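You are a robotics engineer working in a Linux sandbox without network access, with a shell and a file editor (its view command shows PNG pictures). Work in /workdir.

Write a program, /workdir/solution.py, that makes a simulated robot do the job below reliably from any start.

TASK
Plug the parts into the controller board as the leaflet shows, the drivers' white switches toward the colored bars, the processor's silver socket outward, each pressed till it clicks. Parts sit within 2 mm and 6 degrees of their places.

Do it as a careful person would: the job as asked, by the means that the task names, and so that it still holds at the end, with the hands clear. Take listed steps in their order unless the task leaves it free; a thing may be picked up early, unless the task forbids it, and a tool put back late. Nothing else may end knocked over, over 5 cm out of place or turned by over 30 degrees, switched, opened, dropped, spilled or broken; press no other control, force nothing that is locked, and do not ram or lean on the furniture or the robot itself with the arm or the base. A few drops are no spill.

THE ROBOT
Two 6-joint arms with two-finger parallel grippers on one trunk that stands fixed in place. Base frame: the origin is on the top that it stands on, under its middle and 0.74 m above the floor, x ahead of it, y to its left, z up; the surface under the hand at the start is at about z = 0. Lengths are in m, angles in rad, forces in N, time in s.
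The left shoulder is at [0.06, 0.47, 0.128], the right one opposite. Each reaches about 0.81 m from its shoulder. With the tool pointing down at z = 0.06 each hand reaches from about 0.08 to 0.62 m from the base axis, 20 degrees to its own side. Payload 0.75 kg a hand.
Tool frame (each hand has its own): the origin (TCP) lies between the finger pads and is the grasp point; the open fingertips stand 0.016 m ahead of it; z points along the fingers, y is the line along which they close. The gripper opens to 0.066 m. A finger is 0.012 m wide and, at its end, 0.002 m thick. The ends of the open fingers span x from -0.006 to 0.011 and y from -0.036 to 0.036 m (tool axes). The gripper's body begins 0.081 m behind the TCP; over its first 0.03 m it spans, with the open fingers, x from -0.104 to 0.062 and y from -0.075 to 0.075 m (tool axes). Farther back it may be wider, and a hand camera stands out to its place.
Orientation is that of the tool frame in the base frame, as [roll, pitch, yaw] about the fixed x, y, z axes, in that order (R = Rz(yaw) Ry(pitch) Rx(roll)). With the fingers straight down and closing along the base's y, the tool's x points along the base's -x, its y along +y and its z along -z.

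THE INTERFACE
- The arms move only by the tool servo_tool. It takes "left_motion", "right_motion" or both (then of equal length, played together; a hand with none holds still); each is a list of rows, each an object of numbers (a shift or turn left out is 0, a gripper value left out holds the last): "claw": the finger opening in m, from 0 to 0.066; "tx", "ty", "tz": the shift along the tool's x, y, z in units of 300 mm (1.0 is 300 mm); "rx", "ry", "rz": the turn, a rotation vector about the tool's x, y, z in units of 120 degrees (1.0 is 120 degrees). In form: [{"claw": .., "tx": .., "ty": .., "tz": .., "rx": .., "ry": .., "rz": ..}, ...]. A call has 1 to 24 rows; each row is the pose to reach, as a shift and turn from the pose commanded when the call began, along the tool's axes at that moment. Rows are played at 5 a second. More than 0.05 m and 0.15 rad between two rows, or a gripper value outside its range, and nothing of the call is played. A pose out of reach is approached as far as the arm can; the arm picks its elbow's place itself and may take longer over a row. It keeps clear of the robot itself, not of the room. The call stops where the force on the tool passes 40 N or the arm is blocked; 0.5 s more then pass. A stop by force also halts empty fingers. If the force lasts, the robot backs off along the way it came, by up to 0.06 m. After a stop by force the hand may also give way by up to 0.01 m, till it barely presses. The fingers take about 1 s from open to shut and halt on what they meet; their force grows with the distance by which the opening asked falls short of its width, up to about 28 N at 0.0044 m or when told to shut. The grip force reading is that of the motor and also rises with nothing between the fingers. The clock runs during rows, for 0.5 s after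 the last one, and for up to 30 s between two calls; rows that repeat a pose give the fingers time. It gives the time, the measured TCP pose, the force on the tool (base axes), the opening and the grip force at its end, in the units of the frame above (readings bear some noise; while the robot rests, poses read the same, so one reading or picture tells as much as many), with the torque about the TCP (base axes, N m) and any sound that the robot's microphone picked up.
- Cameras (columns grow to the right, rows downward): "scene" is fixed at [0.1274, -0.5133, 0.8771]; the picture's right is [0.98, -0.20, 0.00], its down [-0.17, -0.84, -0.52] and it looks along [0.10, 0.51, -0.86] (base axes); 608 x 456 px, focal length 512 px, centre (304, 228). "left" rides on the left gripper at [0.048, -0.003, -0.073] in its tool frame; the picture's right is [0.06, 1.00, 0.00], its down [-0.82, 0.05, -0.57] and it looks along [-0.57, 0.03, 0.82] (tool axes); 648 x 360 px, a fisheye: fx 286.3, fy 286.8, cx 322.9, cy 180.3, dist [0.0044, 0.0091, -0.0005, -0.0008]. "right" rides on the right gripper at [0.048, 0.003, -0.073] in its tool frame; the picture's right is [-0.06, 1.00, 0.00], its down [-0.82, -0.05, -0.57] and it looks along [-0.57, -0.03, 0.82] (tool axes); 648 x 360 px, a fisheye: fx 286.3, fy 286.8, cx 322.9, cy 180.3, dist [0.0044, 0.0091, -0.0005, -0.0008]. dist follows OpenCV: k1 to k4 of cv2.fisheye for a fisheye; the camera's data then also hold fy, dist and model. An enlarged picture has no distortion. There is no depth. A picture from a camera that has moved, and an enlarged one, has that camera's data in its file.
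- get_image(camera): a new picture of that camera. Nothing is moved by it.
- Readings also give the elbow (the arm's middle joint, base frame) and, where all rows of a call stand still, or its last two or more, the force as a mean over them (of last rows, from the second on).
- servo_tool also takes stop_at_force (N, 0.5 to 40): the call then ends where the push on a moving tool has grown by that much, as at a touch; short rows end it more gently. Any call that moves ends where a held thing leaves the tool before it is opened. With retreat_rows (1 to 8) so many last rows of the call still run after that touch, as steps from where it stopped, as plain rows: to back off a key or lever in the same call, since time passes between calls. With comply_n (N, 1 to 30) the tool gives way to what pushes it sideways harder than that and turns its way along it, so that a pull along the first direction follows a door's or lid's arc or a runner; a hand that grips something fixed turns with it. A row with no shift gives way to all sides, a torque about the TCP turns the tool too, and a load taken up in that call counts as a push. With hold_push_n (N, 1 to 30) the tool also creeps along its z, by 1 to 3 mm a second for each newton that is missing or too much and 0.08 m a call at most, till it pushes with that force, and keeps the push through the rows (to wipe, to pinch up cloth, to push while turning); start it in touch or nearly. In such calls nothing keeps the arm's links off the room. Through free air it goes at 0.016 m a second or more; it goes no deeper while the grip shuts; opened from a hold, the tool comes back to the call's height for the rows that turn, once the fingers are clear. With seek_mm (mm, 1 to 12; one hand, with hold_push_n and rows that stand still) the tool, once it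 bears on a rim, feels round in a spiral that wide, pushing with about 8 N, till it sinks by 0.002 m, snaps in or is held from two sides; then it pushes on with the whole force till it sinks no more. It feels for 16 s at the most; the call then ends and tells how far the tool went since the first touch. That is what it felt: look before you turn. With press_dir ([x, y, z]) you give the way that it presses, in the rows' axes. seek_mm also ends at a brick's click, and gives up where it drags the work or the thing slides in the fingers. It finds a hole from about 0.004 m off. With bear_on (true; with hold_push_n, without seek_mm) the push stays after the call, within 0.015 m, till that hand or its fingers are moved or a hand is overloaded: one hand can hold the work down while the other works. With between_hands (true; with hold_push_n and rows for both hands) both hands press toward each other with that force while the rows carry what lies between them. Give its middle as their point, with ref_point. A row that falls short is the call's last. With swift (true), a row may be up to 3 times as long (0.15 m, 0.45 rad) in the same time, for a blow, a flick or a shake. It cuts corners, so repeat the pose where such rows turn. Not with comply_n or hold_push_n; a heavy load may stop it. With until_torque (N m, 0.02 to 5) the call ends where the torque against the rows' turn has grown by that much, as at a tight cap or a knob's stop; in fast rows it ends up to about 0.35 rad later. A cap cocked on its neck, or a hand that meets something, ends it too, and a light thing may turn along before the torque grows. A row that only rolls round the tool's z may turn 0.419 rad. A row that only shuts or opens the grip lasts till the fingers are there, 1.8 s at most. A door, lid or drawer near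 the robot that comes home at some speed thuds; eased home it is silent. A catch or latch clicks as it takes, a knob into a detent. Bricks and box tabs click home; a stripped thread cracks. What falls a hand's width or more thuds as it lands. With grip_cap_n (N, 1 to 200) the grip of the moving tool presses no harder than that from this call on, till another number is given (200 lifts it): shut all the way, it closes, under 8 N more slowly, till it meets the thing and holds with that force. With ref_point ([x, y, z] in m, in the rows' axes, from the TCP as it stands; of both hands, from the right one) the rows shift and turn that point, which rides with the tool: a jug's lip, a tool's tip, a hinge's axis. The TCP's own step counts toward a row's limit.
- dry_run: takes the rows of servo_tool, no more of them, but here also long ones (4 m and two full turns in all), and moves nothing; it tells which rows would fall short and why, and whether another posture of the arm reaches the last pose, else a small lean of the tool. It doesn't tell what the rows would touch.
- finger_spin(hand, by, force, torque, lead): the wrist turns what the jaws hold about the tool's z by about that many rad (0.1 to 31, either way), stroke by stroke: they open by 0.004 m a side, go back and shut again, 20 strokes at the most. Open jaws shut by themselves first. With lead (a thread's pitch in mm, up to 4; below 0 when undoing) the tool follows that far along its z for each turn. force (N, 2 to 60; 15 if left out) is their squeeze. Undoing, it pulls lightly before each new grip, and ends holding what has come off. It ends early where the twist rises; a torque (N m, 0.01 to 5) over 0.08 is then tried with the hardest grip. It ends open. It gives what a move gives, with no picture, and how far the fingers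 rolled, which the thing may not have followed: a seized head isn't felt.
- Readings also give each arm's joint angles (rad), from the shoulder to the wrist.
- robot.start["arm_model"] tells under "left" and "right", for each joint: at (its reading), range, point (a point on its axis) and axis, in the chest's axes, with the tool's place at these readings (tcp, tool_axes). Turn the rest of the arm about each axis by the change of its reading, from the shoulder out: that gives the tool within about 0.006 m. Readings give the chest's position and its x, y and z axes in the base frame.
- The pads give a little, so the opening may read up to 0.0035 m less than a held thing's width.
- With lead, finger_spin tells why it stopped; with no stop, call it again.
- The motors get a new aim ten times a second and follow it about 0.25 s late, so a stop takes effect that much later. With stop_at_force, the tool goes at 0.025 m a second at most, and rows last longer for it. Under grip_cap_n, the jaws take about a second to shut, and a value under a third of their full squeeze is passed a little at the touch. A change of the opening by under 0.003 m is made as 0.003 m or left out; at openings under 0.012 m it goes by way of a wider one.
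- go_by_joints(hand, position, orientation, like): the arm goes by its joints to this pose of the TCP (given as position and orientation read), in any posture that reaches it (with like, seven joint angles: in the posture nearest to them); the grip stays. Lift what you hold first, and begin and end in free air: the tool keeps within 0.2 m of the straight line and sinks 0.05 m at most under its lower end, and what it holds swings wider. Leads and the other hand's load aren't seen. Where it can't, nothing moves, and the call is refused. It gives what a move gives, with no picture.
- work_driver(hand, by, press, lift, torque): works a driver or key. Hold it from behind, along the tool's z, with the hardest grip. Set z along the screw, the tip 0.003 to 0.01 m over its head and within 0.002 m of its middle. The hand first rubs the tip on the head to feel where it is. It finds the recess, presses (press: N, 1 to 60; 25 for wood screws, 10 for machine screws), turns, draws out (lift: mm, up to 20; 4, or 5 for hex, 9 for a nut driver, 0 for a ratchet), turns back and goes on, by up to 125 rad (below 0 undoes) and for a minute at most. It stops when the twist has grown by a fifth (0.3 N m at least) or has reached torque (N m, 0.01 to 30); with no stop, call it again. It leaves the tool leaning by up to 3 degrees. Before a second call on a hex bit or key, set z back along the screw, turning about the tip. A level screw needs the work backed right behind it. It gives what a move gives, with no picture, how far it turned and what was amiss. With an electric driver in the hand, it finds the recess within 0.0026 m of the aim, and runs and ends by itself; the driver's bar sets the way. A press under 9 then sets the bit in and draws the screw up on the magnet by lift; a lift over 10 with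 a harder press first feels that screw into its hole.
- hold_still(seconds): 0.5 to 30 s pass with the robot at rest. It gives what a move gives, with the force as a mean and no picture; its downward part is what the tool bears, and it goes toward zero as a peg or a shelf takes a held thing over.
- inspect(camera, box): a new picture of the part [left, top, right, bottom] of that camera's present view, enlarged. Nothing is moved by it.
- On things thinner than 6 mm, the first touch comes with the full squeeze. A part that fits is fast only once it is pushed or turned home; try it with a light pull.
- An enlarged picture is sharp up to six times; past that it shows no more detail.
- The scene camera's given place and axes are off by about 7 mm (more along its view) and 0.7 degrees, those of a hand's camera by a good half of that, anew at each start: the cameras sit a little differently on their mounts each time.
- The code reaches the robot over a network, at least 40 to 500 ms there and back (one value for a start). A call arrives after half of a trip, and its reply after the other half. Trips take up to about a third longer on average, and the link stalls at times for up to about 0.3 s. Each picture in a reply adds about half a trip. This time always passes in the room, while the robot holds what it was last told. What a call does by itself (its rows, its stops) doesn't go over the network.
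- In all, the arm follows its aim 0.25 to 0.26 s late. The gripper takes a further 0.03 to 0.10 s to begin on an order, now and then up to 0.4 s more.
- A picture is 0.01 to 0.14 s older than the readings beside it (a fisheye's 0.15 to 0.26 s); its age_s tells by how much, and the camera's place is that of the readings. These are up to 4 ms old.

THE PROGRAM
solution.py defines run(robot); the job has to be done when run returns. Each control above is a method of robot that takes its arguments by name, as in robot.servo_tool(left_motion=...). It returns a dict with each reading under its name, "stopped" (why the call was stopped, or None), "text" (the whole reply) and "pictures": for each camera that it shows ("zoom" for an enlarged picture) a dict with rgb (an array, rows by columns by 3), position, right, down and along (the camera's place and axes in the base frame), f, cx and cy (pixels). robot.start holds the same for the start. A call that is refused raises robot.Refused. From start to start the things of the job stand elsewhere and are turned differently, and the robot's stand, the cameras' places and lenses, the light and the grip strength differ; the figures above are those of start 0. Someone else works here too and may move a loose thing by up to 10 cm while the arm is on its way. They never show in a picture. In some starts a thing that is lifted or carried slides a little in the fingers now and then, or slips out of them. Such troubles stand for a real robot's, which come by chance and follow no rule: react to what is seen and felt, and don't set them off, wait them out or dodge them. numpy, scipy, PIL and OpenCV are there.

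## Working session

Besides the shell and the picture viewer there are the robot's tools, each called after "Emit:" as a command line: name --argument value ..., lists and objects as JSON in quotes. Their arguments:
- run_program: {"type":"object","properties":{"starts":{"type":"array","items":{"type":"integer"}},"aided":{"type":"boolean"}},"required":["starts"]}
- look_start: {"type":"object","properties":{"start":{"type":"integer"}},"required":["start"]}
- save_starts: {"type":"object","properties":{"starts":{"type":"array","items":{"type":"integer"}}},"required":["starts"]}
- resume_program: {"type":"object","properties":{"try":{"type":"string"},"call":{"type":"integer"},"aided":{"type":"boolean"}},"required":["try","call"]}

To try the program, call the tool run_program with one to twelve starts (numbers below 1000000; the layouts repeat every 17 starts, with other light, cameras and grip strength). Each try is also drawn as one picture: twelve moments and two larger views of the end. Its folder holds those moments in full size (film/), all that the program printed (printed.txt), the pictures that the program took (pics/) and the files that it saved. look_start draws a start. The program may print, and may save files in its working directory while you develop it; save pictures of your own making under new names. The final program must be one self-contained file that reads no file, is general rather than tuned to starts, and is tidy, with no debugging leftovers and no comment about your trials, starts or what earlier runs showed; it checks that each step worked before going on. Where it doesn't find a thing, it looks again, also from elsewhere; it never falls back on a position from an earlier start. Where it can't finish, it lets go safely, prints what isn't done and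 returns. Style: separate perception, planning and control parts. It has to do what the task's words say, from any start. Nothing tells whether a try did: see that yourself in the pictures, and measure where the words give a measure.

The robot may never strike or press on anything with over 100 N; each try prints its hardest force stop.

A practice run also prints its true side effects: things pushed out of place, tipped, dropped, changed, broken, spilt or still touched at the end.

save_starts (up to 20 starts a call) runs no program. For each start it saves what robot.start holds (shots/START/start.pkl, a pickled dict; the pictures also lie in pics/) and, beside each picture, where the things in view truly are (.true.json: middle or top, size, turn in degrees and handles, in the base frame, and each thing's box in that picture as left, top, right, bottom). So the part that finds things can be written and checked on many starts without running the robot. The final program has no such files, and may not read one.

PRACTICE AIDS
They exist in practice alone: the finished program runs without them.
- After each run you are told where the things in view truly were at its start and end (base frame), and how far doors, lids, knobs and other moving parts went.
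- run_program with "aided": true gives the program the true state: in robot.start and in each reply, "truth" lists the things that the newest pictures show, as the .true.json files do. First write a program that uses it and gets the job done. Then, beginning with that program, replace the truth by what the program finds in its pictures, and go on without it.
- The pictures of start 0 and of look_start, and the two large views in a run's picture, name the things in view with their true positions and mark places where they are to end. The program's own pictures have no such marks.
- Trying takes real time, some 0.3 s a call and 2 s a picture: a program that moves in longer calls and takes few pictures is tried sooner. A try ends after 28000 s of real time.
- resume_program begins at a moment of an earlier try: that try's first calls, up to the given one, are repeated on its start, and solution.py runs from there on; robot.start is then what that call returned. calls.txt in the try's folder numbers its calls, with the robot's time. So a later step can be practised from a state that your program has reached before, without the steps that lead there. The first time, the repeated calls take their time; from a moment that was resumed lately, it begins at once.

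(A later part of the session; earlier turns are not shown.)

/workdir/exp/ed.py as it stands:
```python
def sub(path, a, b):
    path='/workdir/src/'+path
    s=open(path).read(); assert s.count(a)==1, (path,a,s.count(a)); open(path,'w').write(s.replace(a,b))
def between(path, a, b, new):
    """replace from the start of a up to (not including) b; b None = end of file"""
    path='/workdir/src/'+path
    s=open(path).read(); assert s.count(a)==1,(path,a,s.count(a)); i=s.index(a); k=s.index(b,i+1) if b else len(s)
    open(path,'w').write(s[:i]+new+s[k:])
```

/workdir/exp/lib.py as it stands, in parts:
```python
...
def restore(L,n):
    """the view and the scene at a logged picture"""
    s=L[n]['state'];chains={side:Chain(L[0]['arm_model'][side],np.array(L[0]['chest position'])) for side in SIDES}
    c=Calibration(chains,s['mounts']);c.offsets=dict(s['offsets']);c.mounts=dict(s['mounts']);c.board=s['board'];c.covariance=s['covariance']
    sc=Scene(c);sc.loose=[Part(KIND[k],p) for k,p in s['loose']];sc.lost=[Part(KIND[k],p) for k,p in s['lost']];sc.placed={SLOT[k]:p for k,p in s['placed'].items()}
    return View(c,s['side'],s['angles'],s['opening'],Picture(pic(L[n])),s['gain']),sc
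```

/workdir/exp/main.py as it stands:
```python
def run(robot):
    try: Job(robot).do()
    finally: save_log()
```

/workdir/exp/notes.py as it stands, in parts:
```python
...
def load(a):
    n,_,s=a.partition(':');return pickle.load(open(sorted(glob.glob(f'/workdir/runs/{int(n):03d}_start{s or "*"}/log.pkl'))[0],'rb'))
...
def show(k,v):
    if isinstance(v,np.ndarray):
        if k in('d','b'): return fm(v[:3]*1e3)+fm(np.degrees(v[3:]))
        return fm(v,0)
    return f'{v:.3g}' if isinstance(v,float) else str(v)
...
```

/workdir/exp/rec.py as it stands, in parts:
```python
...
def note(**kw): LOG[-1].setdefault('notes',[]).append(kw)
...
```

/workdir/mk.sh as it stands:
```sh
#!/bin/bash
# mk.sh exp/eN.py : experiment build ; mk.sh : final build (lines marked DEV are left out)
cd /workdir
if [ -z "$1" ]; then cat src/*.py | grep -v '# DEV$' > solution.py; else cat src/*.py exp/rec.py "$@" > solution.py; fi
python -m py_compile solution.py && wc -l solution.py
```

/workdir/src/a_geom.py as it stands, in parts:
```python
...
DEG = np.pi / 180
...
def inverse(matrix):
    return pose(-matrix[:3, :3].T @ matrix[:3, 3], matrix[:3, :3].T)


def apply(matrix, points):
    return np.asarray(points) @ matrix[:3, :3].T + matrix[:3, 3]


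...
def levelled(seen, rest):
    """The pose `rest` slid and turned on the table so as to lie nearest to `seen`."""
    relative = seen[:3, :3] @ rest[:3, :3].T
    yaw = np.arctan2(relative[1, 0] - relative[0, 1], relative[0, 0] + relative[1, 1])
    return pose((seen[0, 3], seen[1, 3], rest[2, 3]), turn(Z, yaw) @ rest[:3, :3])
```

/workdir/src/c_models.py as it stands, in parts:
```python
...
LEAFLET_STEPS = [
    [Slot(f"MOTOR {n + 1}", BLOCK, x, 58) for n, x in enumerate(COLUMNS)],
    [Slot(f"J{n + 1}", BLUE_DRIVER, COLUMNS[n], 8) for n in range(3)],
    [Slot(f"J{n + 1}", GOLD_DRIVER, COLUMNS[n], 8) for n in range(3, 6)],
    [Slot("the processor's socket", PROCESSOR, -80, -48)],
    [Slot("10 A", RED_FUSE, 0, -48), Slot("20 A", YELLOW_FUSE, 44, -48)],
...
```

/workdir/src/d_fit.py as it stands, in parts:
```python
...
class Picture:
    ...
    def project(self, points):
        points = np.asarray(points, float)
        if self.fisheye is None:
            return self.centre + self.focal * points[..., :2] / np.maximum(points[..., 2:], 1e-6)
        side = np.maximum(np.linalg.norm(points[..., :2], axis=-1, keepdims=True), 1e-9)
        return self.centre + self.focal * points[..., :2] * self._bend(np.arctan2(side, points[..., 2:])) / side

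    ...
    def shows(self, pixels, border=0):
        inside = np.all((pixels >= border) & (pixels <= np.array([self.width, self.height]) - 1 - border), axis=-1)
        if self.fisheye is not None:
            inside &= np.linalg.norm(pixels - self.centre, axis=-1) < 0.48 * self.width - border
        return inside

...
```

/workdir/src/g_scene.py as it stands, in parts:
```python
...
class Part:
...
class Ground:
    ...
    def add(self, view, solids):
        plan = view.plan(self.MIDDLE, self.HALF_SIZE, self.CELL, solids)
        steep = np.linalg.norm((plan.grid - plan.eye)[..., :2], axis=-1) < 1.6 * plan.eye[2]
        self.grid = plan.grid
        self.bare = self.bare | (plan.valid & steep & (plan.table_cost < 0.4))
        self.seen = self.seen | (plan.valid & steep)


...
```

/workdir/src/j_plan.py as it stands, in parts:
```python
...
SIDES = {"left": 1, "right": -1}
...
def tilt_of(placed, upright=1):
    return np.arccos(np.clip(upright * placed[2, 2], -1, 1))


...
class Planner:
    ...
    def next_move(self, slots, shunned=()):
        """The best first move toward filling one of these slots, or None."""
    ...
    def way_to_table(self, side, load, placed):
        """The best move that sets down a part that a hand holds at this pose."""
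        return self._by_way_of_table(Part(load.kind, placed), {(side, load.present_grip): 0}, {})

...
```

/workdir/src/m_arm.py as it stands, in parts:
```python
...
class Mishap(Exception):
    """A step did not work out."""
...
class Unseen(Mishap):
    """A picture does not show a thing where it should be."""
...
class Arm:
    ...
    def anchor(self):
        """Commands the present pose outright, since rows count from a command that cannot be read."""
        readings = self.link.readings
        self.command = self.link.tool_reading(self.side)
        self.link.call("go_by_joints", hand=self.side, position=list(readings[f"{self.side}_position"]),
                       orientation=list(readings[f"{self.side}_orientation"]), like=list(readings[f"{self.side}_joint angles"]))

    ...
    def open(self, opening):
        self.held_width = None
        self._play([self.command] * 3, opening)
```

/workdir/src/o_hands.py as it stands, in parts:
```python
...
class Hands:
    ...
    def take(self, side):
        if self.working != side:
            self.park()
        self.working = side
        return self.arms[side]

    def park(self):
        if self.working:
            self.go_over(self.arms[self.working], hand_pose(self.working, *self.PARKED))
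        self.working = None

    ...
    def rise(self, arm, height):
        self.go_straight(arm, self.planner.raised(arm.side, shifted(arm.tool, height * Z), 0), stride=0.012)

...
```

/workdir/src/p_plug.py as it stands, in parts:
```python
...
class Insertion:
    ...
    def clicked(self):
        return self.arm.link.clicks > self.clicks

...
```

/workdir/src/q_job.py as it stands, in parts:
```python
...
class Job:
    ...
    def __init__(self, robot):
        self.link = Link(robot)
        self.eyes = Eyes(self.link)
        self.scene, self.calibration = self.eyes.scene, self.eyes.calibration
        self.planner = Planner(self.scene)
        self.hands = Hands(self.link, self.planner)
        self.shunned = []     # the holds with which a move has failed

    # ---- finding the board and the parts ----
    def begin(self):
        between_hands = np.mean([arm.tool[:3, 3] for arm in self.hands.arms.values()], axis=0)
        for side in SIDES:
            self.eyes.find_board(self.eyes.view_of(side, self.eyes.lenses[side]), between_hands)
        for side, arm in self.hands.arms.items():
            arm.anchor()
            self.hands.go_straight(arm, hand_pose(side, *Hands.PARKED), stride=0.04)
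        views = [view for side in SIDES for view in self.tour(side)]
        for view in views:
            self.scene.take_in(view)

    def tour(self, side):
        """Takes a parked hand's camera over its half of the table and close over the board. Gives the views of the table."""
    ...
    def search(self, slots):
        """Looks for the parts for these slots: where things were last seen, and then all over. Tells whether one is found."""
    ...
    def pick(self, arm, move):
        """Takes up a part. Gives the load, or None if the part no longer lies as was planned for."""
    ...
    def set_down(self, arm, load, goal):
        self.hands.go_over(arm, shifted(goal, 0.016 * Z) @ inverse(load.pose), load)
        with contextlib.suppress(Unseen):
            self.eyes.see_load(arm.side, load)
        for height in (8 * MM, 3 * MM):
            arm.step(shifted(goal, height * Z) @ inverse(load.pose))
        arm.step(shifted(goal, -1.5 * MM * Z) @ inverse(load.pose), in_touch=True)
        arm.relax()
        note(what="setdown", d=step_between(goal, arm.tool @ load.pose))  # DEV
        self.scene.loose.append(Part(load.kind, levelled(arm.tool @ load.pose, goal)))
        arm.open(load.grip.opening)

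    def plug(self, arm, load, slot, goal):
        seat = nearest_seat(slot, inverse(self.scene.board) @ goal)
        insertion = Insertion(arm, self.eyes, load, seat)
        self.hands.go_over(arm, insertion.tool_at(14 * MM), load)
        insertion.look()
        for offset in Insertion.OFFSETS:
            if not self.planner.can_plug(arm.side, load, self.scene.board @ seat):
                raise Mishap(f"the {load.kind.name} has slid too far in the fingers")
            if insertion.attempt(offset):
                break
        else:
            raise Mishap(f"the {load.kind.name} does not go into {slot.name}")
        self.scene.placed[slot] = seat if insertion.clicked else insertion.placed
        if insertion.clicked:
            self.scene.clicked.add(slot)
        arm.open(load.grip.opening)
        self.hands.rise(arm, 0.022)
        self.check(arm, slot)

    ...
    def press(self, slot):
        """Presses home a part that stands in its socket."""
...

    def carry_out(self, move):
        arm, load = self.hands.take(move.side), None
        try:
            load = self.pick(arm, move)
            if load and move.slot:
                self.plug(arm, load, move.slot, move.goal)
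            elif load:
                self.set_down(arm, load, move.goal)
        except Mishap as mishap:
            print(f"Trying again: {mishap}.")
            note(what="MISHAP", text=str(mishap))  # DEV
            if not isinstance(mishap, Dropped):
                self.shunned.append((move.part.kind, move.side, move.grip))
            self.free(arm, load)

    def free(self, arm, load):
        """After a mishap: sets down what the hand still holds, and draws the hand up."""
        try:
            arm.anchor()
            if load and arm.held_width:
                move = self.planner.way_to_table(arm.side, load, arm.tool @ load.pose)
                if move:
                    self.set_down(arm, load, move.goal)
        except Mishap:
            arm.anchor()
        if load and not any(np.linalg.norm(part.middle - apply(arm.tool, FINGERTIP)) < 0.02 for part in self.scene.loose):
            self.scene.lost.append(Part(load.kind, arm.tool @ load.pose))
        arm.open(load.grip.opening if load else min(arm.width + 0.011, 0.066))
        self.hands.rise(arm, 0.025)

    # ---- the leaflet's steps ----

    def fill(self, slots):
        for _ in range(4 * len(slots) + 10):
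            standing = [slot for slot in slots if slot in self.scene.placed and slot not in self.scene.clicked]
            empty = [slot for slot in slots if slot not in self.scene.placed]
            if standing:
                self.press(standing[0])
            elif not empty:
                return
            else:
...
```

```bash
cd /workdir/exp && cat > /tmp/e1.py <<'EOF'
from ed import *
between('q_job.py','    def carry_out(self, move):',None,'''    def carry_out(self, move):
        arm = self.hands.take(move.side)
        self.shunned.append((move.part.kind, move.side, move.grip))
        with contextlib.suppress(Dropped):
            self.load = self.pick(arm, move)
            if self.load and move.slot:
                self.plug(arm, self.load, move.slot, move.goal)
            elif self.load:
                self.set_down(arm, self.load, move.goal)
        self.shunned.pop()
        if self.load:
            raise Mishap(f"the {self.load.kind.name} slipped out of the fingers")

    def let_go(self, arm):
        opening, self.load = self.load.grip.opening, None
        arm.open(opening)

    def free(self):
        """After a mishap: sets down what the working hand still holds, and draws the hand up."""
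        if not self.hands.working:
            return
        arm = self.hands.arms[self.hands.working]
        for _ in range(3):
            with contextlib.suppress(Mishap):
                arm.anchor()
                move = arm.held_width and self.planner.way_to_table(arm.side, self.load, arm.tool @ self.load.pose)
                if move:
                    self.set_down(arm, self.load, move.goal)
                break
        with contextlib.suppress(Mishap):
            if self.load:
                self.scene.lost.append(Part(self.load.kind, arm.tool @ self.load.pose))
                self.let_go(arm)
            else:
                arm.open(min(arm.width + 0.008, 0.066))
            self.hands.rise(arm, 0.025)

    # ---- the leaflet's steps ----

    def advance(self, slots):
        """Does the next thing that these slots need. Tells whether there was anything that could be done."""
        standing = [slot for slot in slots if slot in self.scene.placed and slot not in self.scene.clicked]
        empty = [slot for slot in slots if slot not in self.scene.placed]
        if standing:
            self.press(standing[0])
            return True
        move = self.planner.next_move(empty, self.shunned)
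        if move:
            TAG[0] = move.slot.name if move.slot else "table"  # DEV
            note(what="MOVE", kind=move.part.kind.name, side=move.side, at=move.part.middle * 1e3, w=move.grip.width * 1e3, tilt=tilt_of(move.goal @ move.grip.tool, -1) / DEG)  # DEV
            self.carry_out(move)
        return bool(move) or self.search(empty)

    def fill(self, slots):
        """Works on one step of the leaflet. Tells whether all its parts have clicked home."""
        for _ in range(4 * len(slots) + 12):
            try:
                if self.scene.clicked.issuperset(slots) or not self.advance(slots):
                    break
            except Mishap as mishap:
                print(f"Trying again: {mishap}.")
                note(what="MISHAP", text=str(mishap))  # DEV
                self.free()
        return self.scene.clicked.issuperset(slots)

    def do(self):
        try:
            self.begin()
            note(what="survey", n=len(self.scene.loose))  # DEV
            for slots in LEAFLET_STEPS:
                if not self.fill(slots):
                    continue  # DEV
                    break
            self.hands.park()
        except Mishap as mishap:
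            print(f"Stopped: {mishap}.")
            self.free()
        undone = [f"{slot.kind.name} in {slot.name}" for slots in LEAFLET_STEPS for slot in slots if slot not in self.scene.clicked]
        print("Not done: " + ", ".join(undone) if undone else "All parts are plugged in and have clicked.")


def run(robot):
    Job(robot).do()
''')
sub('q_job.py',"        self.shunned = []     # the holds with which a move has failed\n","        self.load = None      # what the working hand has taken up\n        self.shunned = []     # the holds with which a move has failed\n")
sub('q_job.py',"""        self.scene.loose.append(Part(load.kind, levelled(arm.tool @ load.pose, goal)))
        arm.open(load.grip.opening)""","""        self.scene.loose.append(Part(load.kind, levelled(arm.tool @ load.pose, goal)))
        self.let_go(arm)""")
sub('q_job.py',"""            self.scene.clicked.add(slot)
        arm.open(load.grip.opening)""","""            self.scene.clicked.add(slot)
        self.let_go(arm)""")
sub('q_job.py',"""        views = [view for side in SIDES for view in self.tour(side)]
""","""        views = [view for side in SIDES for view in self.tour(side)]
        if self.scene.board is None:
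            raise Unseen("the controller board is not in sight")
""")
EOF
python /tmp/e1.py 2>&1 | tail -3 || true; PYTHONPATH=. python /tmp/e1.py; cd .. && ./mk.sh exp/main.py && grep -n "def let_go" src/q_job.py
```

```text
  File "/tmp/e1.py", line 1, in <module>
    from ed import *
ModuleNotFoundError: No module named 'ed'
2164 solution.py
184:    def let_go(self, arm):
```

Emit:
run_program --starts '[205,208,209,210,211,212,213,214,215,216,218,219]' --aided true

```text
start 205: the program ran to its end; ended at 1137 s after 521 calls; force stops 0; side effects: none; picture: runs/021_start205/film.png
truly, at the start (base frame, m): blue stepper driver middle [0.552, 0.285, 0.014], turned 62.0 degrees; green terminal block middle [0.138, -0.176, 0.011], turned -37.0 degrees; blue stepper driver middle [0.217, 0.282, 0.014], turned 104.0 degrees; green terminal block middle [0.504, -0.119, 0.011], turned -41.0 degrees; blue stepper driver middle [0.412, 0.183, 0.014], turned 7.0 degrees; green terminal block middle [0.245, -0.012, 0.011], turned 111.0 degrees; gold stepper driver middle [0.36, 0.201, 0.011], turned 76.0 degrees; green terminal block middle [0.272, -0.295, 0.011], turned -102.0 degrees; gold stepper driver middle [0.255, 0.139, 0.011], turned 83.0 degrees; green terminal block middle [0.344, -0.333, 0.011], turned -117.0 degrees; gold stepper driver middle [0.125, 0.071, 0.011], turned 153.0 degrees; green terminal block middle [0.357, -0.239, 0.011], turned -170.0 degrees; red processor module middle [0.263, 0.049, 0.012], turned 13.0 degrees; black relay middle [0.258, -0.201, 0.018], turned 66.0 degrees; red fuse middle [0.566, -0.293, 0.002], turned 31.0 degrees; yellow fuse middle [0.117, -0.107, 0.002], turned -142.0 degrees
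truly, at the end (base frame, m): blue stepper driver middle [0.393, -0.019, 0.028], turned -90.0 degrees; green terminal block middle [0.443, -0.061, 0.025], turned 90.0 degrees; blue stepper driver middle [0.393, 0.023, 0.028], turned -90.0 degrees; green terminal block middle [0.443, 0.023, 0.025], turned 89.0 degrees; blue stepper driver middle [0.393, 0.065, 0.029], turned -90.0 degrees; green terminal block middle [0.443, 0.065, 0.025], turned -90.0 degrees; gold stepper driver middle [0.393, -0.145, 0.026], turned -90.0 degrees; green terminal block middle [0.443, -0.019, 0.025], turned 90.0 degrees; gold stepper driver middle [0.393, -0.061, 0.026], turned -90.0 degrees; green terminal block middle [0.443, -0.103, 0.025], turned 90.0 degrees; gold stepper driver middle [0.393, -0.103, 0.026], turned -90.0 degrees; green terminal block middle [0.443, -0.145, 0.025], turned 90.0 degrees; red processor module middle [0.337, 0.04, 0.027], turned -90.0 degrees; black relay middle [0.337, -0.14, 0.032], turned 90.0 degrees; red fuse middle [0.337, -0.039, 0.024], turned 89.0 degrees; yellow fuse middle [0.337, -0.084, 0.024], turned 90.0 degrees
All parts are plugged in and have clicked.

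start 208: the program ran to its end; ended at 987 s after 468 calls; force stops 0; side effects: none; picture: runs/021_start208/film.png
truly, at the start (base frame, m): blue stepper driver middle [0.271, 0.252, 0.014], turned -106.0 degrees; green terminal block middle [0.434, -0.153, 0.011], turned -67.0 degrees; blue stepper driver middle [0.425, 0.279, 0.014], turned 131.0 degrees; green terminal block middle [0.188, -0.255, 0.011], turned -114.0 degrees; blue stepper driver middle [0.095, 0.18, 0.014], turned 47.0 degrees; green terminal block middle [0.089, -0.093, 0.011], turned -136.0 degrees; gold stepper driver middle [0.101, 0.1, 0.011], turned 120.0 degrees; green terminal block middle [0.083, -0.313, 0.011], turned 23.0 degrees; gold stepper driver middle [0.162, 0.126, 0.011], turned -110.0 degrees; green terminal block middle [0.253, -0.29, 0.011], turned 136.0 degrees; gold stepper driver middle [0.309, 0.378, 0.011], turned 178.0 degrees; green terminal block middle [0.344, -0.288, 0.011], turned -167.0 degrees; red processor module middle [0.343, 0.231, 0.012], turned -70.0 degrees; black relay middle [0.419, -0.087, 0.018], turned 6.0 degrees; red fuse middle [0.422, 0.043, 0.002], turned -124.0 degrees; yellow fuse middle [0.157, -0.133, 0.002], turned 63.0 degrees
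truly, at the end (base frame, m): blue stepper driver middle [0.293, 0.073, 0.029], turned -90.0 degrees; green terminal block middle [0.343, 0.073, 0.025], turned 90.0 degrees; blue stepper driver middle [0.293, 0.115, 0.029], turned -90.0 degrees; green terminal block middle [0.343, 0.031, 0.025], turned 90.0 degrees; blue stepper driver middle [0.293, 0.031, 0.028], turned -90.0 degrees; green terminal block middle [0.343, -0.095, 0.025], turned -90.0 degrees; gold stepper driver middle [0.293, -0.011, 0.026], turned -90.0 degrees; green terminal block middle [0.343, 0.115, 0.025], turned -90.0 degrees; gold stepper driver middle [0.293, -0.053, 0.026], turned -90.0 degrees; green terminal block middle [0.343, -0.011, 0.025], turned -90.0 degrees; gold stepper driver middle [0.293, -0.095, 0.026], turned -90.0 degrees; green terminal block middle [0.343, -0.053, 0.025], turned -90.0 degrees; red processor module middle [0.237, 0.09, 0.027], turned -90.0 degrees; black relay middle [0.237, -0.09, 0.032], turned -90.0 degrees; red fuse middle [0.237, 0.01, 0.024], turned -90.0 degrees; yellow fuse middle [0.237, -0.033, 0.024], turned -90.0 degrees
All parts are plugged in and have clicked.

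start 209: the program ran to its end; ended at 1222 s after 524 calls; force stops 0; side effects: none; picture: runs/021_start209/film.png
truly, at the start (base frame, m): blue stepper driver middle [0.507, -0.164, 0.014], turned 75.0 degrees; green terminal block middle [0.56, -0.365, 0.011], turned -123.0 degrees; blue stepper driver middle [0.384, 0.11, 0.014], turned -78.0 degrees; green terminal block middle [0.292, -0.32, 0.011], turned -56.0 degrees; blue stepper driver middle [0.521, 0.031, 0.014], turned 161.0 degrees; green terminal block middle [0.301, -0.494, 0.011], turned 30.0 degrees; gold stepper driver middle [0.256, 0.201, 0.011], turned -95.0 degrees; green terminal block middle [0.184, -0.334, 0.011], turned 106.0 degrees; gold stepper driver middle [0.246, 0.121, 0.011], turned 122.0 degrees; green terminal block middle [0.638, -0.362, 0.011], turned -67.0 degrees; gold stepper driver middle [0.089, 0.022, 0.011], turned 34.0 degrees; green terminal block middle [0.198, -0.208, 0.011], turned 66.0 degrees; red processor module middle [0.318, 0.123, 0.012], turned -16.0 degrees; black relay middle [0.207, 0.023, 0.018], turned -68.0 degrees; red fuse middle [0.243, -0.268, 0.002], turned 39.0 degrees; yellow fuse middle [0.493, -0.272, 0.002], turned 154.0 degrees
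truly, at the end (base frame, m): blue stepper driver middle [0.393, -0.069, 0.029], turned -90.0 degrees; green terminal block middle [0.443, -0.069, 0.025], turned -90.0 degrees; blue stepper driver middle [0.393, 0.015, 0.028], turned -90.0 degrees; green terminal block middle [0.443, -0.153, 0.025], turned -90.0 degrees; blue stepper driver middle [0.521, 0.031, 0.014], turned 161.0 degrees; green terminal block middle [0.443, -0.111, 0.025], turned -90.0 degrees; gold stepper driver middle [0.393, -0.153, 0.026], turned -90.0 degrees; green terminal block middle [0.443, -0.027, 0.025], turned -90.0 degrees; gold stepper driver middle [0.393, -0.195, 0.026], turned -90.0 degrees; green terminal block middle [0.443, 0.015, 0.025], turned -91.0 degrees; gold stepper driver middle [0.393, -0.111, 0.027], turned -90.0 degrees; green terminal block middle [0.443, -0.195, 0.025], turned -90.0 degrees; red processor module middle [0.337, -0.01, 0.027], turned -90.0 degrees; black relay middle [0.337, -0.19, 0.032], turned 90.0 degrees; red fuse middle [0.337, -0.09, 0.025], turned 90.0 degrees; yellow fuse middle [0.337, -0.134, 0.025], turned 90.0 degrees
Not done: blue driver in J2

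start 210: the program ran to its end; ended at 1070 s after 490 calls; force stops 0; side effects: none; picture: runs/021_start210/film.png
truly, at the start (base frame, m): blue stepper driver middle [0.107, 0.132, 0.014], turned 103.0 degrees; green terminal block middle [0.096, -0.3, 0.011], turned -27.0 degrees; blue stepper driver middle [0.361, 0.236, 0.014], turned 86.0 degrees; green terminal block middle [0.38, -0.216, 0.011], turned -156.0 degrees; blue stepper driver middle [0.1, 0.026, 0.014], turned -145.0 degrees; green terminal block middle [0.238, -0.19, 0.011], turned 89.0 degrees; gold stepper driver middle [0.16, 0.209, 0.011], turned 171.0 degrees; green terminal block middle [0.477, 0.056, 0.011], turned 66.0 degrees; gold stepper driver middle [0.427, 0.213, 0.011], turned 20.0 degrees; green terminal block middle [0.089, -0.168, 0.011], turned -120.0 degrees; gold stepper driver middle [0.41, 0.365, 0.011], turned 147.0 degrees; green terminal block middle [0.138, -0.254, 0.011], turned 75.0 degrees; red processor module middle [0.273, 0.238, 0.012], turned 169.0 degrees; black relay middle [0.176, 0.078, 0.018], turned -113.0 degrees; red fuse middle [0.232, 0.196, 0.002], turned -78.0 degrees; yellow fuse middle [0.323, -0.197, 0.002], turned -106.0 degrees
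truly, at the end (base frame, m): blue stepper driver middle [0.343, 0.073, 0.029], turned -90.0 degrees; green terminal block middle [0.393, 0.073, 0.025], turned 90.0 degrees; blue stepper driver middle [0.343, 0.115, 0.028], turned -90.0 degrees; green terminal block middle [0.393, -0.095, 0.025], turned -90.0 degrees; blue stepper driver middle [0.343, 0.031, 0.028], turned -90.0 degrees; green terminal block middle [0.393, -0.053, 0.025], turned -90.0 degrees; gold stepper driver middle [0.343, -0.095, 0.026], turned -90.0 degrees; green terminal block middle [0.393, 0.115, 0.025], turned -90.0 degrees; gold stepper driver middle [0.343, -0.011, 0.026], turned -90.0 degrees; green terminal block middle [0.393, -0.011, 0.025], turned 90.0 degrees; gold stepper driver middle [0.343, -0.053, 0.026], turned -90.0 degrees; green terminal block middle [0.393, 0.031, 0.025], turned -90.0 degrees; red processor module middle [0.287, 0.09, 0.027], turned -90.0 degrees; black relay middle [0.287, -0.09, 0.032], turned 90.0 degrees; red fuse middle [0.287, 0.011, 0.024], turned 90.0 degrees; yellow fuse middle [0.287, -0.034, 0.024], turned 90.0 degrees
All parts are plugged in and have clicked.

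start 211: the program ran to its end; ended at 1246 s after 540 calls; force stops 0; side effects: none; picture: runs/021_start211/film.png
truly, at the start (base frame, m): blue stepper driver middle [0.409, 0.263, 0.014], turned 15.0 degrees; green terminal block middle [0.124, -0.081, 0.011], turned 51.0 degrees; blue stepper driver middle [0.176, 0.105, 0.014], turned 110.0 degrees; green terminal block middle [0.236, -0.134, 0.011], turned -108.0 degrees; blue stepper driver middle [0.102, 0.211, 0.014], turned -20.0 degrees; green terminal block middle [0.358, -0.171, 0.011], turned 71.0 degrees; gold stepper driver middle [0.484, 0.349, 0.011], turned -82.0 degrees; green terminal block middle [0.481, -0.02, 0.011], turned 84.0 degrees; gold stepper driver middle [0.397, 0.362, 0.011], turned -151.0 degrees; green terminal block middle [0.171, -0.127, 0.011], turned 149.0 degrees; gold stepper driver middle [0.18, 0.232, 0.011], turned -10.0 degrees; green terminal block middle [0.482, -0.144, 0.011], turned 16.0 degrees; red processor module middle [0.289, 0.296, 0.012], turned 87.0 degrees; black relay middle [0.308, -0.193, 0.018], turned 8.0 degrees; red fuse middle [0.486, 0.102, 0.002], turned -97.0 degrees; yellow fuse middle [0.444, 0.075, 0.002], turned -1.0 degrees
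truly, at the end (base frame, m): blue stepper driver middle [0.343, 0.123, 0.029], turned -90.0 degrees; green terminal block middle [0.393, 0.165, 0.025], turned -90.0 degrees; blue stepper driver middle [0.343, 0.165, 0.029], turned -89.0 degrees; green terminal block middle [0.393, -0.003, 0.025], turned 90.0 degrees; blue stepper driver middle [0.343, 0.081, 0.028], turned -90.0 degrees; green terminal block middle [0.393, -0.045, 0.025], turned -90.0 degrees; gold stepper driver middle [0.343, -0.045, 0.026], turned -90.0 degrees; green terminal block middle [0.393, 0.123, 0.025], turned 90.0 degrees; gold stepper driver middle [0.343, 0.039, 0.026], turned -90.0 degrees; green terminal block middle [0.393, 0.039, 0.025], turned -90.0 degrees; gold stepper driver middle [0.343, -0.003, 0.026], turned -90.0 degrees; green terminal block middle [0.393, 0.081, 0.025], turned 90.0 degrees; red processor module middle [0.287, 0.14, 0.027], turned -90.0 degrees; black relay middle [0.287, -0.04, 0.032], turned 90.0 degrees; red fuse middle [0.287, 0.061, 0.024], turned 90.0 degrees; yellow fuse middle [0.287, 0.017, 0.024], turned 90.0 degrees
Trying again: the fingers did not get down around the terminal block.
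Trying again: the yellow fuse was not gripped.
Trying again: the yellow fuse was not gripped.
Trying again: the yellow fuse was not gripped.
All parts are plugged in and have clicked.

start 212: the program ran to its end; ended at 1173 s after 503 calls; force stops 0; side effects: none; picture: runs/021_start212/film.png
truly, at the start (base frame, m): blue stepper driver middle [0.529, 0.115, 0.014], turned -171.0 degrees; green terminal block middle [0.374, -0.352, 0.011], turned 37.0 degrees; blue stepper driver middle [0.29, 0.271, 0.014], turned -139.0 degrees; green terminal block middle [0.635, -0.284, 0.011], turned -11.0 degrees; blue stepper driver middle [0.195, 0.357, 0.014], turned 159.0 degrees; green terminal block middle [0.25, -0.257, 0.011], turned -171.0 degrees; gold stepper driver middle [0.482, 0.288, 0.011], turned -2.0 degrees; green terminal block middle [0.34, -0.214, 0.011], turned -87.0 degrees; gold stepper driver middle [0.267, 0.191, 0.011], turned -35.0 degrees; green terminal block middle [0.266, 0.1, 0.011], turned -130.0 degrees; gold stepper driver middle [0.326, 0.207, 0.011], turned -114.0 degrees; green terminal block middle [0.491, -0.182, 0.011], turned -106.0 degrees; red processor module middle [0.394, 0.316, 0.012], turned -54.0 degrees; black relay middle [0.47, -0.253, 0.018], turned -65.0 degrees; red fuse middle [0.429, -0.181, 0.002], turned 137.0 degrees; yellow fuse middle [0.248, -0.146, 0.002], turned 120.0 degrees
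truly, at the end (base frame, m): blue stepper driver middle [0.393, 0.031, 0.028], turned -90.0 degrees; green terminal block middle [0.443, -0.053, 0.025], turned -90.0 degrees; blue stepper driver middle [0.393, 0.115, 0.028], turned -90.0 degrees; green terminal block middle [0.443, 0.073, 0.025], turned 90.0 degrees; blue stepper driver middle [0.393, 0.073, 0.028], turned -90.0 degrees; green terminal block middle [0.443, -0.011, 0.025], turned 90.0 degrees; gold stepper driver middle [0.393, -0.011, 0.026], turned -91.0 degrees; green terminal block middle [0.443, -0.095, 0.025], turned 90.0 degrees; gold stepper driver middle [0.393, -0.053, 0.026], turned -90.0 degrees; green terminal block middle [0.443, 0.115, 0.025], turned 90.0 degrees; gold stepper driver middle [0.393, -0.095, 0.026], turned -90.0 degrees; green terminal block middle [0.443, 0.031, 0.025], turned -90.0 degrees; red processor module middle [0.337, 0.09, 0.027], turned -90.0 degrees; black relay middle [0.338, -0.09, 0.032], turned 90.0 degrees; red fuse middle [0.337, 0.01, 0.024], turned 90.0 degrees; yellow fuse middle [0.337, -0.034, 0.024], turned 90.0 degrees
All parts are plugged in and have clicked.

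start 213: the program ran to its end; ended at 980 s after 464 calls; force stops 0; side effects: none; picture: runs/021_start213/film.png
truly, at the start (base frame, m): blue stepper driver middle [0.492, 0.285, 0.014], turned 63.0 degrees; green terminal block middle [0.476, -0.196, 0.011], turned 66.0 degrees; blue stepper driver middle [0.53, 0.226, 0.014], turned -157.0 degrees; green terminal block middle [0.326, -0.175, 0.011], turned 35.0 degrees; blue stepper driver middle [0.393, 0.307, 0.014], turned -117.0 degrees; green terminal block middle [0.271, 0.127, 0.011], turned 177.0 degrees; gold stepper driver middle [0.179, 0.242, 0.011], turned -36.0 degrees; green terminal block middle [0.119, -0.011, 0.011], turned -67.0 degrees; gold stepper driver middle [0.244, 0.084, 0.011], turned -111.0 degrees; green terminal block middle [0.553, -0.214, 0.011], turned -32.0 degrees; gold stepper driver middle [0.565, 0.328, 0.011], turned -6.0 degrees; green terminal block middle [0.36, -0.214, 0.011], turned 102.0 degrees; red processor module middle [0.276, 0.251, 0.012], turned 71.0 degrees; black relay middle [0.327, -0.128, 0.018], turned -10.0 degrees; red fuse middle [0.128, -0.097, 0.002], turned -38.0 degrees; yellow fuse middle [0.124, 0.058, 0.002], turned 114.0 degrees
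truly, at the end (base frame, m): blue stepper driver middle [0.393, 0.123, 0.029], turned -90.0 degrees; green terminal block middle [0.443, 0.039, 0.025], turned 90.0 degrees; blue stepper driver middle [0.393, 0.081, 0.028], turned -90.0 degrees; green terminal block middle [0.443, -0.045, 0.025], turned -90.0 degrees; blue stepper driver middle [0.393, 0.165, 0.028], turned -90.0 degrees; green terminal block middle [0.443, 0.165, 0.025], turned -90.0 degrees; gold stepper driver middle [0.393, -0.003, 0.026], turned -90.0 degrees; green terminal block middle [0.443, 0.123, 0.025], turned 90.0 degrees; gold stepper driver middle [0.393, 0.039, 0.026], turned -90.0 degrees; green terminal block middle [0.443, 0.081, 0.025], turned -89.0 degrees; gold stepper driver middle [0.393, -0.045, 0.026], turned -90.0 degrees; green terminal block middle [0.443, -0.003, 0.025], turned -90.0 degrees; red processor module middle [0.337, 0.14, 0.027], turned -90.0 degrees; black relay middle [0.338, -0.04, 0.032], turned 90.0 degrees; red fuse middle [0.337, 0.059, 0.024], turned 90.0 degrees; yellow fuse middle [0.337, 0.016, 0.024], turned 91.0 degrees
All parts are plugged in and have clicked.

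start 214: the program ran to its end; ended at 983 s after 455 calls; force stops 0; side effects: none; picture: runs/021_start214/film.png
truly, at the start (base frame, m): blue stepper driver middle [0.113, 0.088, 0.014], turned -17.0 degrees; green terminal block middle [0.189, 0.197, 0.011], turned -138.0 degrees; blue stepper driver middle [0.608, 0.318, 0.014], turned 110.0 degrees; green terminal block middle [0.196, 0.034, 0.011], turned -129.0 degrees; blue stepper driver middle [0.289, 0.256, 0.014], turned 24.0 degrees; green terminal block middle [0.188, -0.075, 0.011], turned -12.0 degrees; gold stepper driver middle [0.193, 0.109, 0.011], turned 157.0 degrees; green terminal block middle [0.252, 0.094, 0.011], turned -155.0 degrees; gold stepper driver middle [0.32, 0.313, 0.011], turned -93.0 degrees; green terminal block middle [0.235, -0.28, 0.011], turned -88.0 degrees; gold stepper driver middle [0.453, 0.249, 0.011], turned 178.0 degrees; green terminal block middle [0.356, -0.195, 0.011], turned 19.0 degrees; red processor module middle [0.113, 0.212, 0.012], turned 159.0 degrees; black relay middle [0.458, -0.144, 0.018], turned -15.0 degrees; red fuse middle [0.484, -0.293, 0.002], turned 81.0 degrees; yellow fuse middle [0.239, 0.152, 0.002], turned 169.0 degrees
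truly, at the end (base frame, m): blue stepper driver middle [0.393, 0.123, 0.029], turned -90.0 degrees; green terminal block middle [0.443, 0.081, 0.025], turned 90.0 degrees; blue stepper driver middle [0.393, 0.081, 0.029], turned -90.0 degrees; green terminal block middle [0.443, 0.123, 0.025], turned -90.0 degrees; blue stepper driver middle [0.393, 0.165, 0.029], turned -90.0 degrees; green terminal block middle [0.443, -0.045, 0.025], turned -90.0 degrees; gold stepper driver middle [0.393, -0.003, 0.026], turned -90.0 degrees; green terminal block middle [0.443, 0.165, 0.025], turned -90.0 degrees; gold stepper driver middle [0.393, -0.045, 0.026], turned -90.0 degrees; green terminal block middle [0.443, 0.039, 0.025], turned 90.0 degrees; gold stepper driver middle [0.393, 0.039, 0.026], turned -90.0 degrees; green terminal block middle [0.443, -0.003, 0.025], turned -90.0 degrees; red processor module middle [0.337, 0.14, 0.027], turned -90.0 degrees; black relay middle [0.337, -0.04, 0.032], turned -90.0 degrees; red fuse middle [0.337, 0.06, 0.024], turned 90.0 degrees; yellow fuse middle [0.337, 0.017, 0.024], turned 90.0 degrees
All parts are plugged in and have clicked.

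start 215: the program ran to its end; ended at 2198 s after 780 calls; force stops 0; side effects: none; picture: runs/021_start215/film.png
truly, at the start (base frame, m): blue stepper driver middle [0.357, 0.334, 0.014], turned -102.0 degrees; green terminal block middle [0.143, 0.166, 0.011], turned -131.0 degrees; blue stepper driver middle [0.518, 0.343, 0.014], turned 66.0 degrees; green terminal block middle [0.184, -0.13, 0.011], turned -157.0 degrees; blue stepper driver middle [0.455, 0.196, 0.014], turned -73.0 degrees; green terminal block middle [0.268, -0.191, 0.011], turned -133.0 degrees; gold stepper driver middle [0.481, 0.123, 0.011], turned -138.0 degrees; green terminal block middle [0.415, -0.187, 0.011], turned -2.0 degrees; gold stepper driver middle [0.095, 0.133, 0.011], turned 116.0 degrees; green terminal block middle [0.467, -0.154, 0.011], turned -172.0 degrees; gold stepper driver middle [0.166, 0.31, 0.011], turned -66.0 degrees; green terminal block middle [0.212, -0.278, 0.011], turned -1.0 degrees; red processor module middle [0.291, 0.287, 0.012], turned 69.0 degrees; black relay middle [0.192, 0.078, 0.018], turned -142.0 degrees; red fuse middle [0.431, 0.123, 0.005], turned 17.0 degrees; yellow fuse middle [0.095, -0.043, 0.002], turned 79.0 degrees
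truly, at the end (base frame, m): blue stepper driver middle [0.343, 0.031, 0.028], turned -90.0 degrees; green terminal block middle [0.393, 0.115, 0.025], turned -90.0 degrees; blue stepper driver middle [0.343, 0.115, 0.028], turned -90.0 degrees; green terminal block middle [0.393, -0.095, 0.025], turned 90.0 degrees; blue stepper driver middle [0.343, 0.073, 0.028], turned -90.0 degrees; green terminal block middle [0.393, -0.011, 0.025], turned 90.0 degrees; gold stepper driver middle [0.343, -0.095, 0.026], turned -90.0 degrees; green terminal block middle [0.393, -0.053, 0.025], turned -90.0 degrees; gold stepper driver middle [0.343, -0.011, 0.026], turned -90.0 degrees; green terminal block middle [0.393, 0.073, 0.025], turned -90.0 degrees; gold stepper driver middle [0.343, -0.053, 0.026], turned -90.0 degrees; green terminal block middle [0.393, 0.031, 0.025], turned -90.0 degrees; red processor module middle [0.287, 0.09, 0.027], turned -90.0 degrees; black relay middle [0.287, -0.09, 0.032], turned 90.0 degrees; red fuse middle [0.431, 0.123, 0.005], turned 17.0 degrees; yellow fuse middle [0.287, -0.034, 0.024], turned 90.0 degrees
Not done: red fuse in 10 A

start 216: the program ran to its end; ended at 1287 s after 529 calls; force stops 0; side effects: none; picture: runs/021_start216/film.png
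truly, at the start (base frame, m): blue stepper driver middle [0.188, 0.077, 0.014], turned -160.0 degrees; green terminal block middle [0.591, -0.179, 0.011], turned -34.0 degrees; blue stepper driver middle [0.393, 0.333, 0.014], turned -130.0 degrees; green terminal block middle [0.275, -0.263, 0.011], turned -180.0 degrees; blue stepper driver middle [0.476, 0.287, 0.014], turned 87.0 degrees; green terminal block middle [0.507, -0.143, 0.011], turned -173.0 degrees; gold stepper driver middle [0.132, 0.082, 0.011], turned 164.0 degrees; green terminal block middle [0.328, -0.119, 0.011], turned 176.0 degrees; gold stepper driver middle [0.432, 0.441, 0.011], turned -169.0 degrees; green terminal block middle [0.439, -0.19, 0.011], turned -4.0 degrees; gold stepper driver middle [0.382, 0.39, 0.011], turned 103.0 degrees; green terminal block middle [0.311, -0.179, 0.011], turned 58.0 degrees; red processor module middle [0.528, 0.203, 0.012], turned -100.0 degrees; black relay middle [0.397, -0.142, 0.018], turned -140.0 degrees; red fuse middle [0.149, -0.173, 0.002], turned -70.0 degrees; yellow fuse middle [0.275, 0.275, 0.002], turned 0.0 degrees
truly, at the end (base frame, m): blue stepper driver middle [0.393, 0.165, 0.028], turned -90.0 degrees; green terminal block middle [0.443, 0.081, 0.025], turned -90.0 degrees; blue stepper driver middle [0.393, 0.081, 0.028], turned -90.0 degrees; green terminal block middle [0.443, 0.039, 0.025], turned 90.0 degrees; blue stepper driver middle [0.393, 0.123, 0.028], turned -90.0 degrees; green terminal block middle [0.443, 0.123, 0.025], turned -90.0 degrees; gold stepper driver middle [0.393, 0.039, 0.026], turned -90.0 degrees; green terminal block middle [0.443, -0.045, 0.025], turned -90.0 degrees; gold stepper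 driver middle [0.393, -0.003, 0.026], turned -90.0 degrees; green terminal block middle [0.443, 0.165, 0.025], turned 90.0 degrees; gold stepper driver middle [0.393, -0.044, 0.026], turned -90.0 degrees; green terminal block middle [0.443, -0.003, 0.025], turned -90.0 degrees; red processor module middle [0.528, 0.203, 0.012], turned -100.0 degrees; black relay middle [0.337, -0.04, 0.032], turned 90.0 degrees; red fuse middle [0.337, 0.06, 0.024], turned 89.0 degrees; yellow fuse middle [0.337, 0.017, 0.024], turned 90.0 degrees
Not done: processor in the processor's socket

start 218: the program ran to its end; ended at 1723 s after 673 calls; force stops 0; side effects: none; picture: runs/021_start218/film.png
truly, at the start (base frame, m): blue stepper driver middle [0.471, 0.045, 0.014], turned -107.0 degrees; green terminal block middle [0.373, -0.321, 0.011], turned -33.0 degrees; blue stepper driver middle [0.493, 0.313, 0.014], turned 130.0 degrees; green terminal block middle [0.327, -0.17, 0.011], turned -108.0 degrees; blue stepper driver middle [0.324, 0.289, 0.014], turned -57.0 degrees; green terminal block middle [0.506, -0.218, 0.011], turned -54.0 degrees; gold stepper driver middle [0.22, 0.174, 0.011], turned 6.0 degrees; green terminal block middle [0.128, 0.059, 0.011], turned 161.0 degrees; gold stepper driver middle [0.086, 0.194, 0.011], turned -75.0 degrees; green terminal block middle [0.463, -0.184, 0.011], turned -23.0 degrees; gold stepper driver middle [0.309, 0.37, 0.011], turned -163.0 degrees; green terminal block middle [0.406, -0.236, 0.011], turned 0.0 degrees; red processor module middle [0.405, 0.31, 0.012], turned -49.0 degrees; black relay middle [0.084, 0.072, 0.018], turned 0.0 degrees; red fuse middle [0.263, -0.094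, 0.004], turned 80.0 degrees; yellow fuse middle [0.354, -0.234, 0.002], turned -147.0 degrees
truly, at the end (base frame, m): blue stepper driver middle [0.343, 0.081, 0.029], turned -90.0 degrees; green terminal block middle [0.393, 0.039, 0.025], turned -90.0 degrees; blue stepper driver middle [0.343, 0.165, 0.028], turned -90.0 degrees; green terminal block middle [0.393, -0.003, 0.025], turned 90.0 degrees; blue stepper driver middle [0.343, 0.123, 0.028], turned -90.0 degrees; green terminal block middle [0.393, 0.123, 0.025], turned 90.0 degrees; gold stepper driver middle [0.343, 0.039, 0.026], turned -90.0 degrees; green terminal block middle [0.393, 0.165, 0.025], turned 90.0 degrees; gold stepper driver middle [0.343, -0.003, 0.026], turned -90.0 degrees; green terminal block middle [0.393, 0.081, 0.025], turned 90.0 degrees; gold stepper driver middle [0.343, -0.045, 0.026], turned -90.0 degrees; green terminal block middle [0.393, -0.045, 0.025], turned -90.0 degrees; red processor module middle [0.287, 0.14, 0.027], turned -90.0 degrees; black relay middle [0.287, -0.04, 0.032], turned -90.0 degrees; red fuse middle [0.263, -0.094, 0.004], turned 80.0 degrees; yellow fuse middle [0.287, 0.015, 0.024], turned 90.0 degrees
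Not done: red fuse in 10 A

start 219: the program ran to its end; ended at 973 s after 475 calls; force stops 0; side effects: none; picture: runs/021_start219/film.png
truly, at the start (base frame, m): blue stepper driver middle [0.467, 0.037, 0.014], turned 47.0 degrees; green terminal block middle [0.235, -0.028, 0.011], turned -85.0 degrees; blue stepper driver middle [0.398, 0.336, 0.014], turned -15.0 degrees; green terminal block middle [0.447, -0.011, 0.011], turned -89.0 degrees; blue stepper driver middle [0.398, 0.481, 0.014], turned 159.0 degrees; green terminal block middle [0.38, -0.132, 0.011], turned -93.0 degrees; gold stepper driver middle [0.472, 0.11, 0.011], turned -143.0 degrees; green terminal block middle [0.529, -0.251, 0.011], turned -176.0 degrees; gold stepper driver middle [0.415, 0.275, 0.011], turned 150.0 degrees; green terminal block middle [0.131, -0.056, 0.011], turned -171.0 degrees; gold stepper driver middle [0.192, 0.374, 0.011], turned -158.0 degrees; green terminal block middle [0.213, -0.186, 0.011], turned 19.0 degrees; red processor module middle [0.108, 0.057, 0.012], turned 150.0 degrees; black relay middle [0.362, -0.263, 0.018], turned 35.0 degrees; red fuse middle [0.305, 0.218, 0.003], turned -124.0 degrees; yellow fuse middle [0.182, 0.142, 0.002], turned -10.0 degrees
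truly, at the end (base frame, m): blue stepper driver middle [0.343, 0.081, 0.028], turned -90.0 degrees; green terminal block middle [0.393, 0.165, 0.025], turned 90.0 degrees; blue stepper driver middle [0.343, 0.165, 0.028], turned -90.0 degrees; green terminal block middle [0.393, 0.081, 0.025], turned -90.0 degrees; blue stepper driver middle [0.343, 0.123, 0.028], turned -90.0 degrees; green terminal block middle [0.393, -0.045, 0.025], turned 90.0 degrees; gold stepper driver middle [0.343, -0.003, 0.026], turned -90.0 degrees; green terminal block middle [0.393, 0.039, 0.025], turned 90.0 degrees; gold stepper driver middle [0.343, 0.039, 0.026], turned -90.0 degrees; green terminal block middle [0.393, 0.123, 0.025], turned -90.0 degrees; gold stepper driver middle [0.343, -0.045, 0.026], turned -90.0 degrees; green terminal block middle [0.393, -0.003, 0.025], turned -90.0 degrees; red processor module middle [0.287, 0.14, 0.027], turned -90.0 degrees; black relay middle [0.287, -0.04, 0.032], turned 90.0 degrees; red fuse middle [0.287, 0.06, 0.024], turned 90.0 degrees; yellow fuse middle [0.287, 0.017, 0.024], turned 90.0 degrees
Trying again: the red fuse was not gripped.
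Trying again: the red fuse was not gripped.
All parts are plugged in and have clicked.
```

```bash
cd /workdir; cat exp/notes.py | head -40; for s in 209 216 215 218; do echo == $s; python exp/notes.py 21:$s MISHAP,SEARCH,survey,BOARDMOVED 0-2000 | cut -c1-150; done
```

```text
import sys,pickle,glob,numpy as np
def load(a):
    n,_,s=a.partition(':');return pickle.load(open(sorted(glob.glob(f'/workdir/runs/{int(n):03d}_start{s or "*"}/log.pkl'))[0],'rb'))
def fm(v,k=1): return '['+' '.join(f'{x:.{k}f}' for x in v)+']'
def show(k,v):
    if isinstance(v,np.ndarray):
        if k in('d','b'): return fm(v[:3]*1e3)+fm(np.degrees(v[3:]))
        return fm(v,0)
    return f'{v:.3g}' if isinstance(v,float) else str(v)
if __name__=='__main__':
    L=load(sys.argv[1]);kinds=sys.argv[2].split(',') if len(sys.argv)>2 and sys.argv[2] else None
    lo,hi=map(int,sys.argv[3].split('-')) if len(sys.argv)>3 else (0,99999)
    for e in L:
        if not lo<=e['n']<=hi: continue
        if e.get('stopped') or (e.get('heard') and not kinds): print(e['n'],'  <<',e.get('heard'),e.get('stopped'))
        for n in e.get('notes',[]):
            if not kinds or n['what'] in kinds: print(e['n'],n['what'],e['tag'] if n['what']=='MOVE' else '',' '.join((f'{k}=' if k!='d' else '')+show(k,v) for k,v in n.items() if k!='what'))
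== 209
42 survey  n=15
235 SEARCH  side=left
253 SEARCH  side=right
== 216
40 survey  n=15
401 SEARCH  side=left
419 SEARCH  side=right
== 215
40 survey  n=16
409 SEARCH  side=left
427 SEARCH  side=left
445 SEARCH  side=left
463 SEARCH  side=left
481 SEARCH  side=left
499 SEARCH  side=left
517 SEARCH  side=left
535 SEARCH  side=left
553 SEARCH  side=left
571 SEARCH  side=left
589 SEARCH  side=left
607 SEARCH  side=left
625 SEARCH  side=left
643 SEARCH  side=left
661 SEARCH  side=left
679 SEARCH  side=left
697 SEARCH  side=left
715 SEARCH  side=left
733 SEARCH  side=left
== 218
40 survey  n=16
410 SEARCH  side=left
433 SEARCH  side=left
456 SEARCH  side=left
479 SEARCH  side=left
502 SEARCH  side=left
525 SEARCH  side=left
548 SEARCH  side=left
571 SEARCH  side=left
594 SEARCH  side=left
612 SEARCH  side=left
630 SEARCH  side=left
```

```bash
cd /workdir/exp; rm -f ../tmp/a.png; cat > w1.py <<'EOF'
from lib import *
from notes import load
ims=[]
for run,pt,lo in (('21:209',(0.521,0.031,0.014),235),('21:216',(0.528,0.203,0.012),401),('21:215',(0.431,0.123,0.005),409),('21:218',(0.263,-0.094,0.004),410)):
    L=load(run);c=[]
    for e in L[lo:lo+40]:
        if 'state' in e:
            v,sc=restore(L,e['n']);p=apply(inverse(v.camera),pt);u=v.picture.project(p)
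            if v.picture.shows(u,30) and p[2]>0: c.append((np.linalg.norm(p),e['n'],u,v))
    c.sort(key=lambda x:x[0]);print(run,[(n,round(d,2)) for d,n,u,v in c])
    for d,n,u,v in c[:3]:
        im=cv2.getRectSubPix(v.picture.rgb,(200,200),tuple(map(float,u)));ims.append(cv2.resize(im,None,fx=1.6,fy=1.6,interpolation=cv2.INTER_CUBIC))
    while len(ims)%3: ims.append(np.zeros_like(ims[0]))
ims=[ims[3*k+i] for i in range(3) for k in range(4)]
show(ims,4,1)
EOF
python w1.py
```

```text
21:209 [(267, np.float64(0.32)), (247, np.float64(0.38)), (265, np.float64(0.39))]
21:216 [(418, np.float64(0.32)), (411, np.float64(0.34)), (413, np.float64(0.41)), (440, np.float64(0.62))]
21:215 [(444, np.float64(0.26)), (426, np.float64(0.26)), (419, np.float64(0.33)), (437, np.float64(0.34)), (439, np.float64(0.34)), (421, np.float64(0.34))]
21:218 [(431, np.float64(0.13)), (447, np.float64(0.28)), (424, np.float64(0.29)), (422, np.float64(0.34)), (445, np.float64(0.34))]
```

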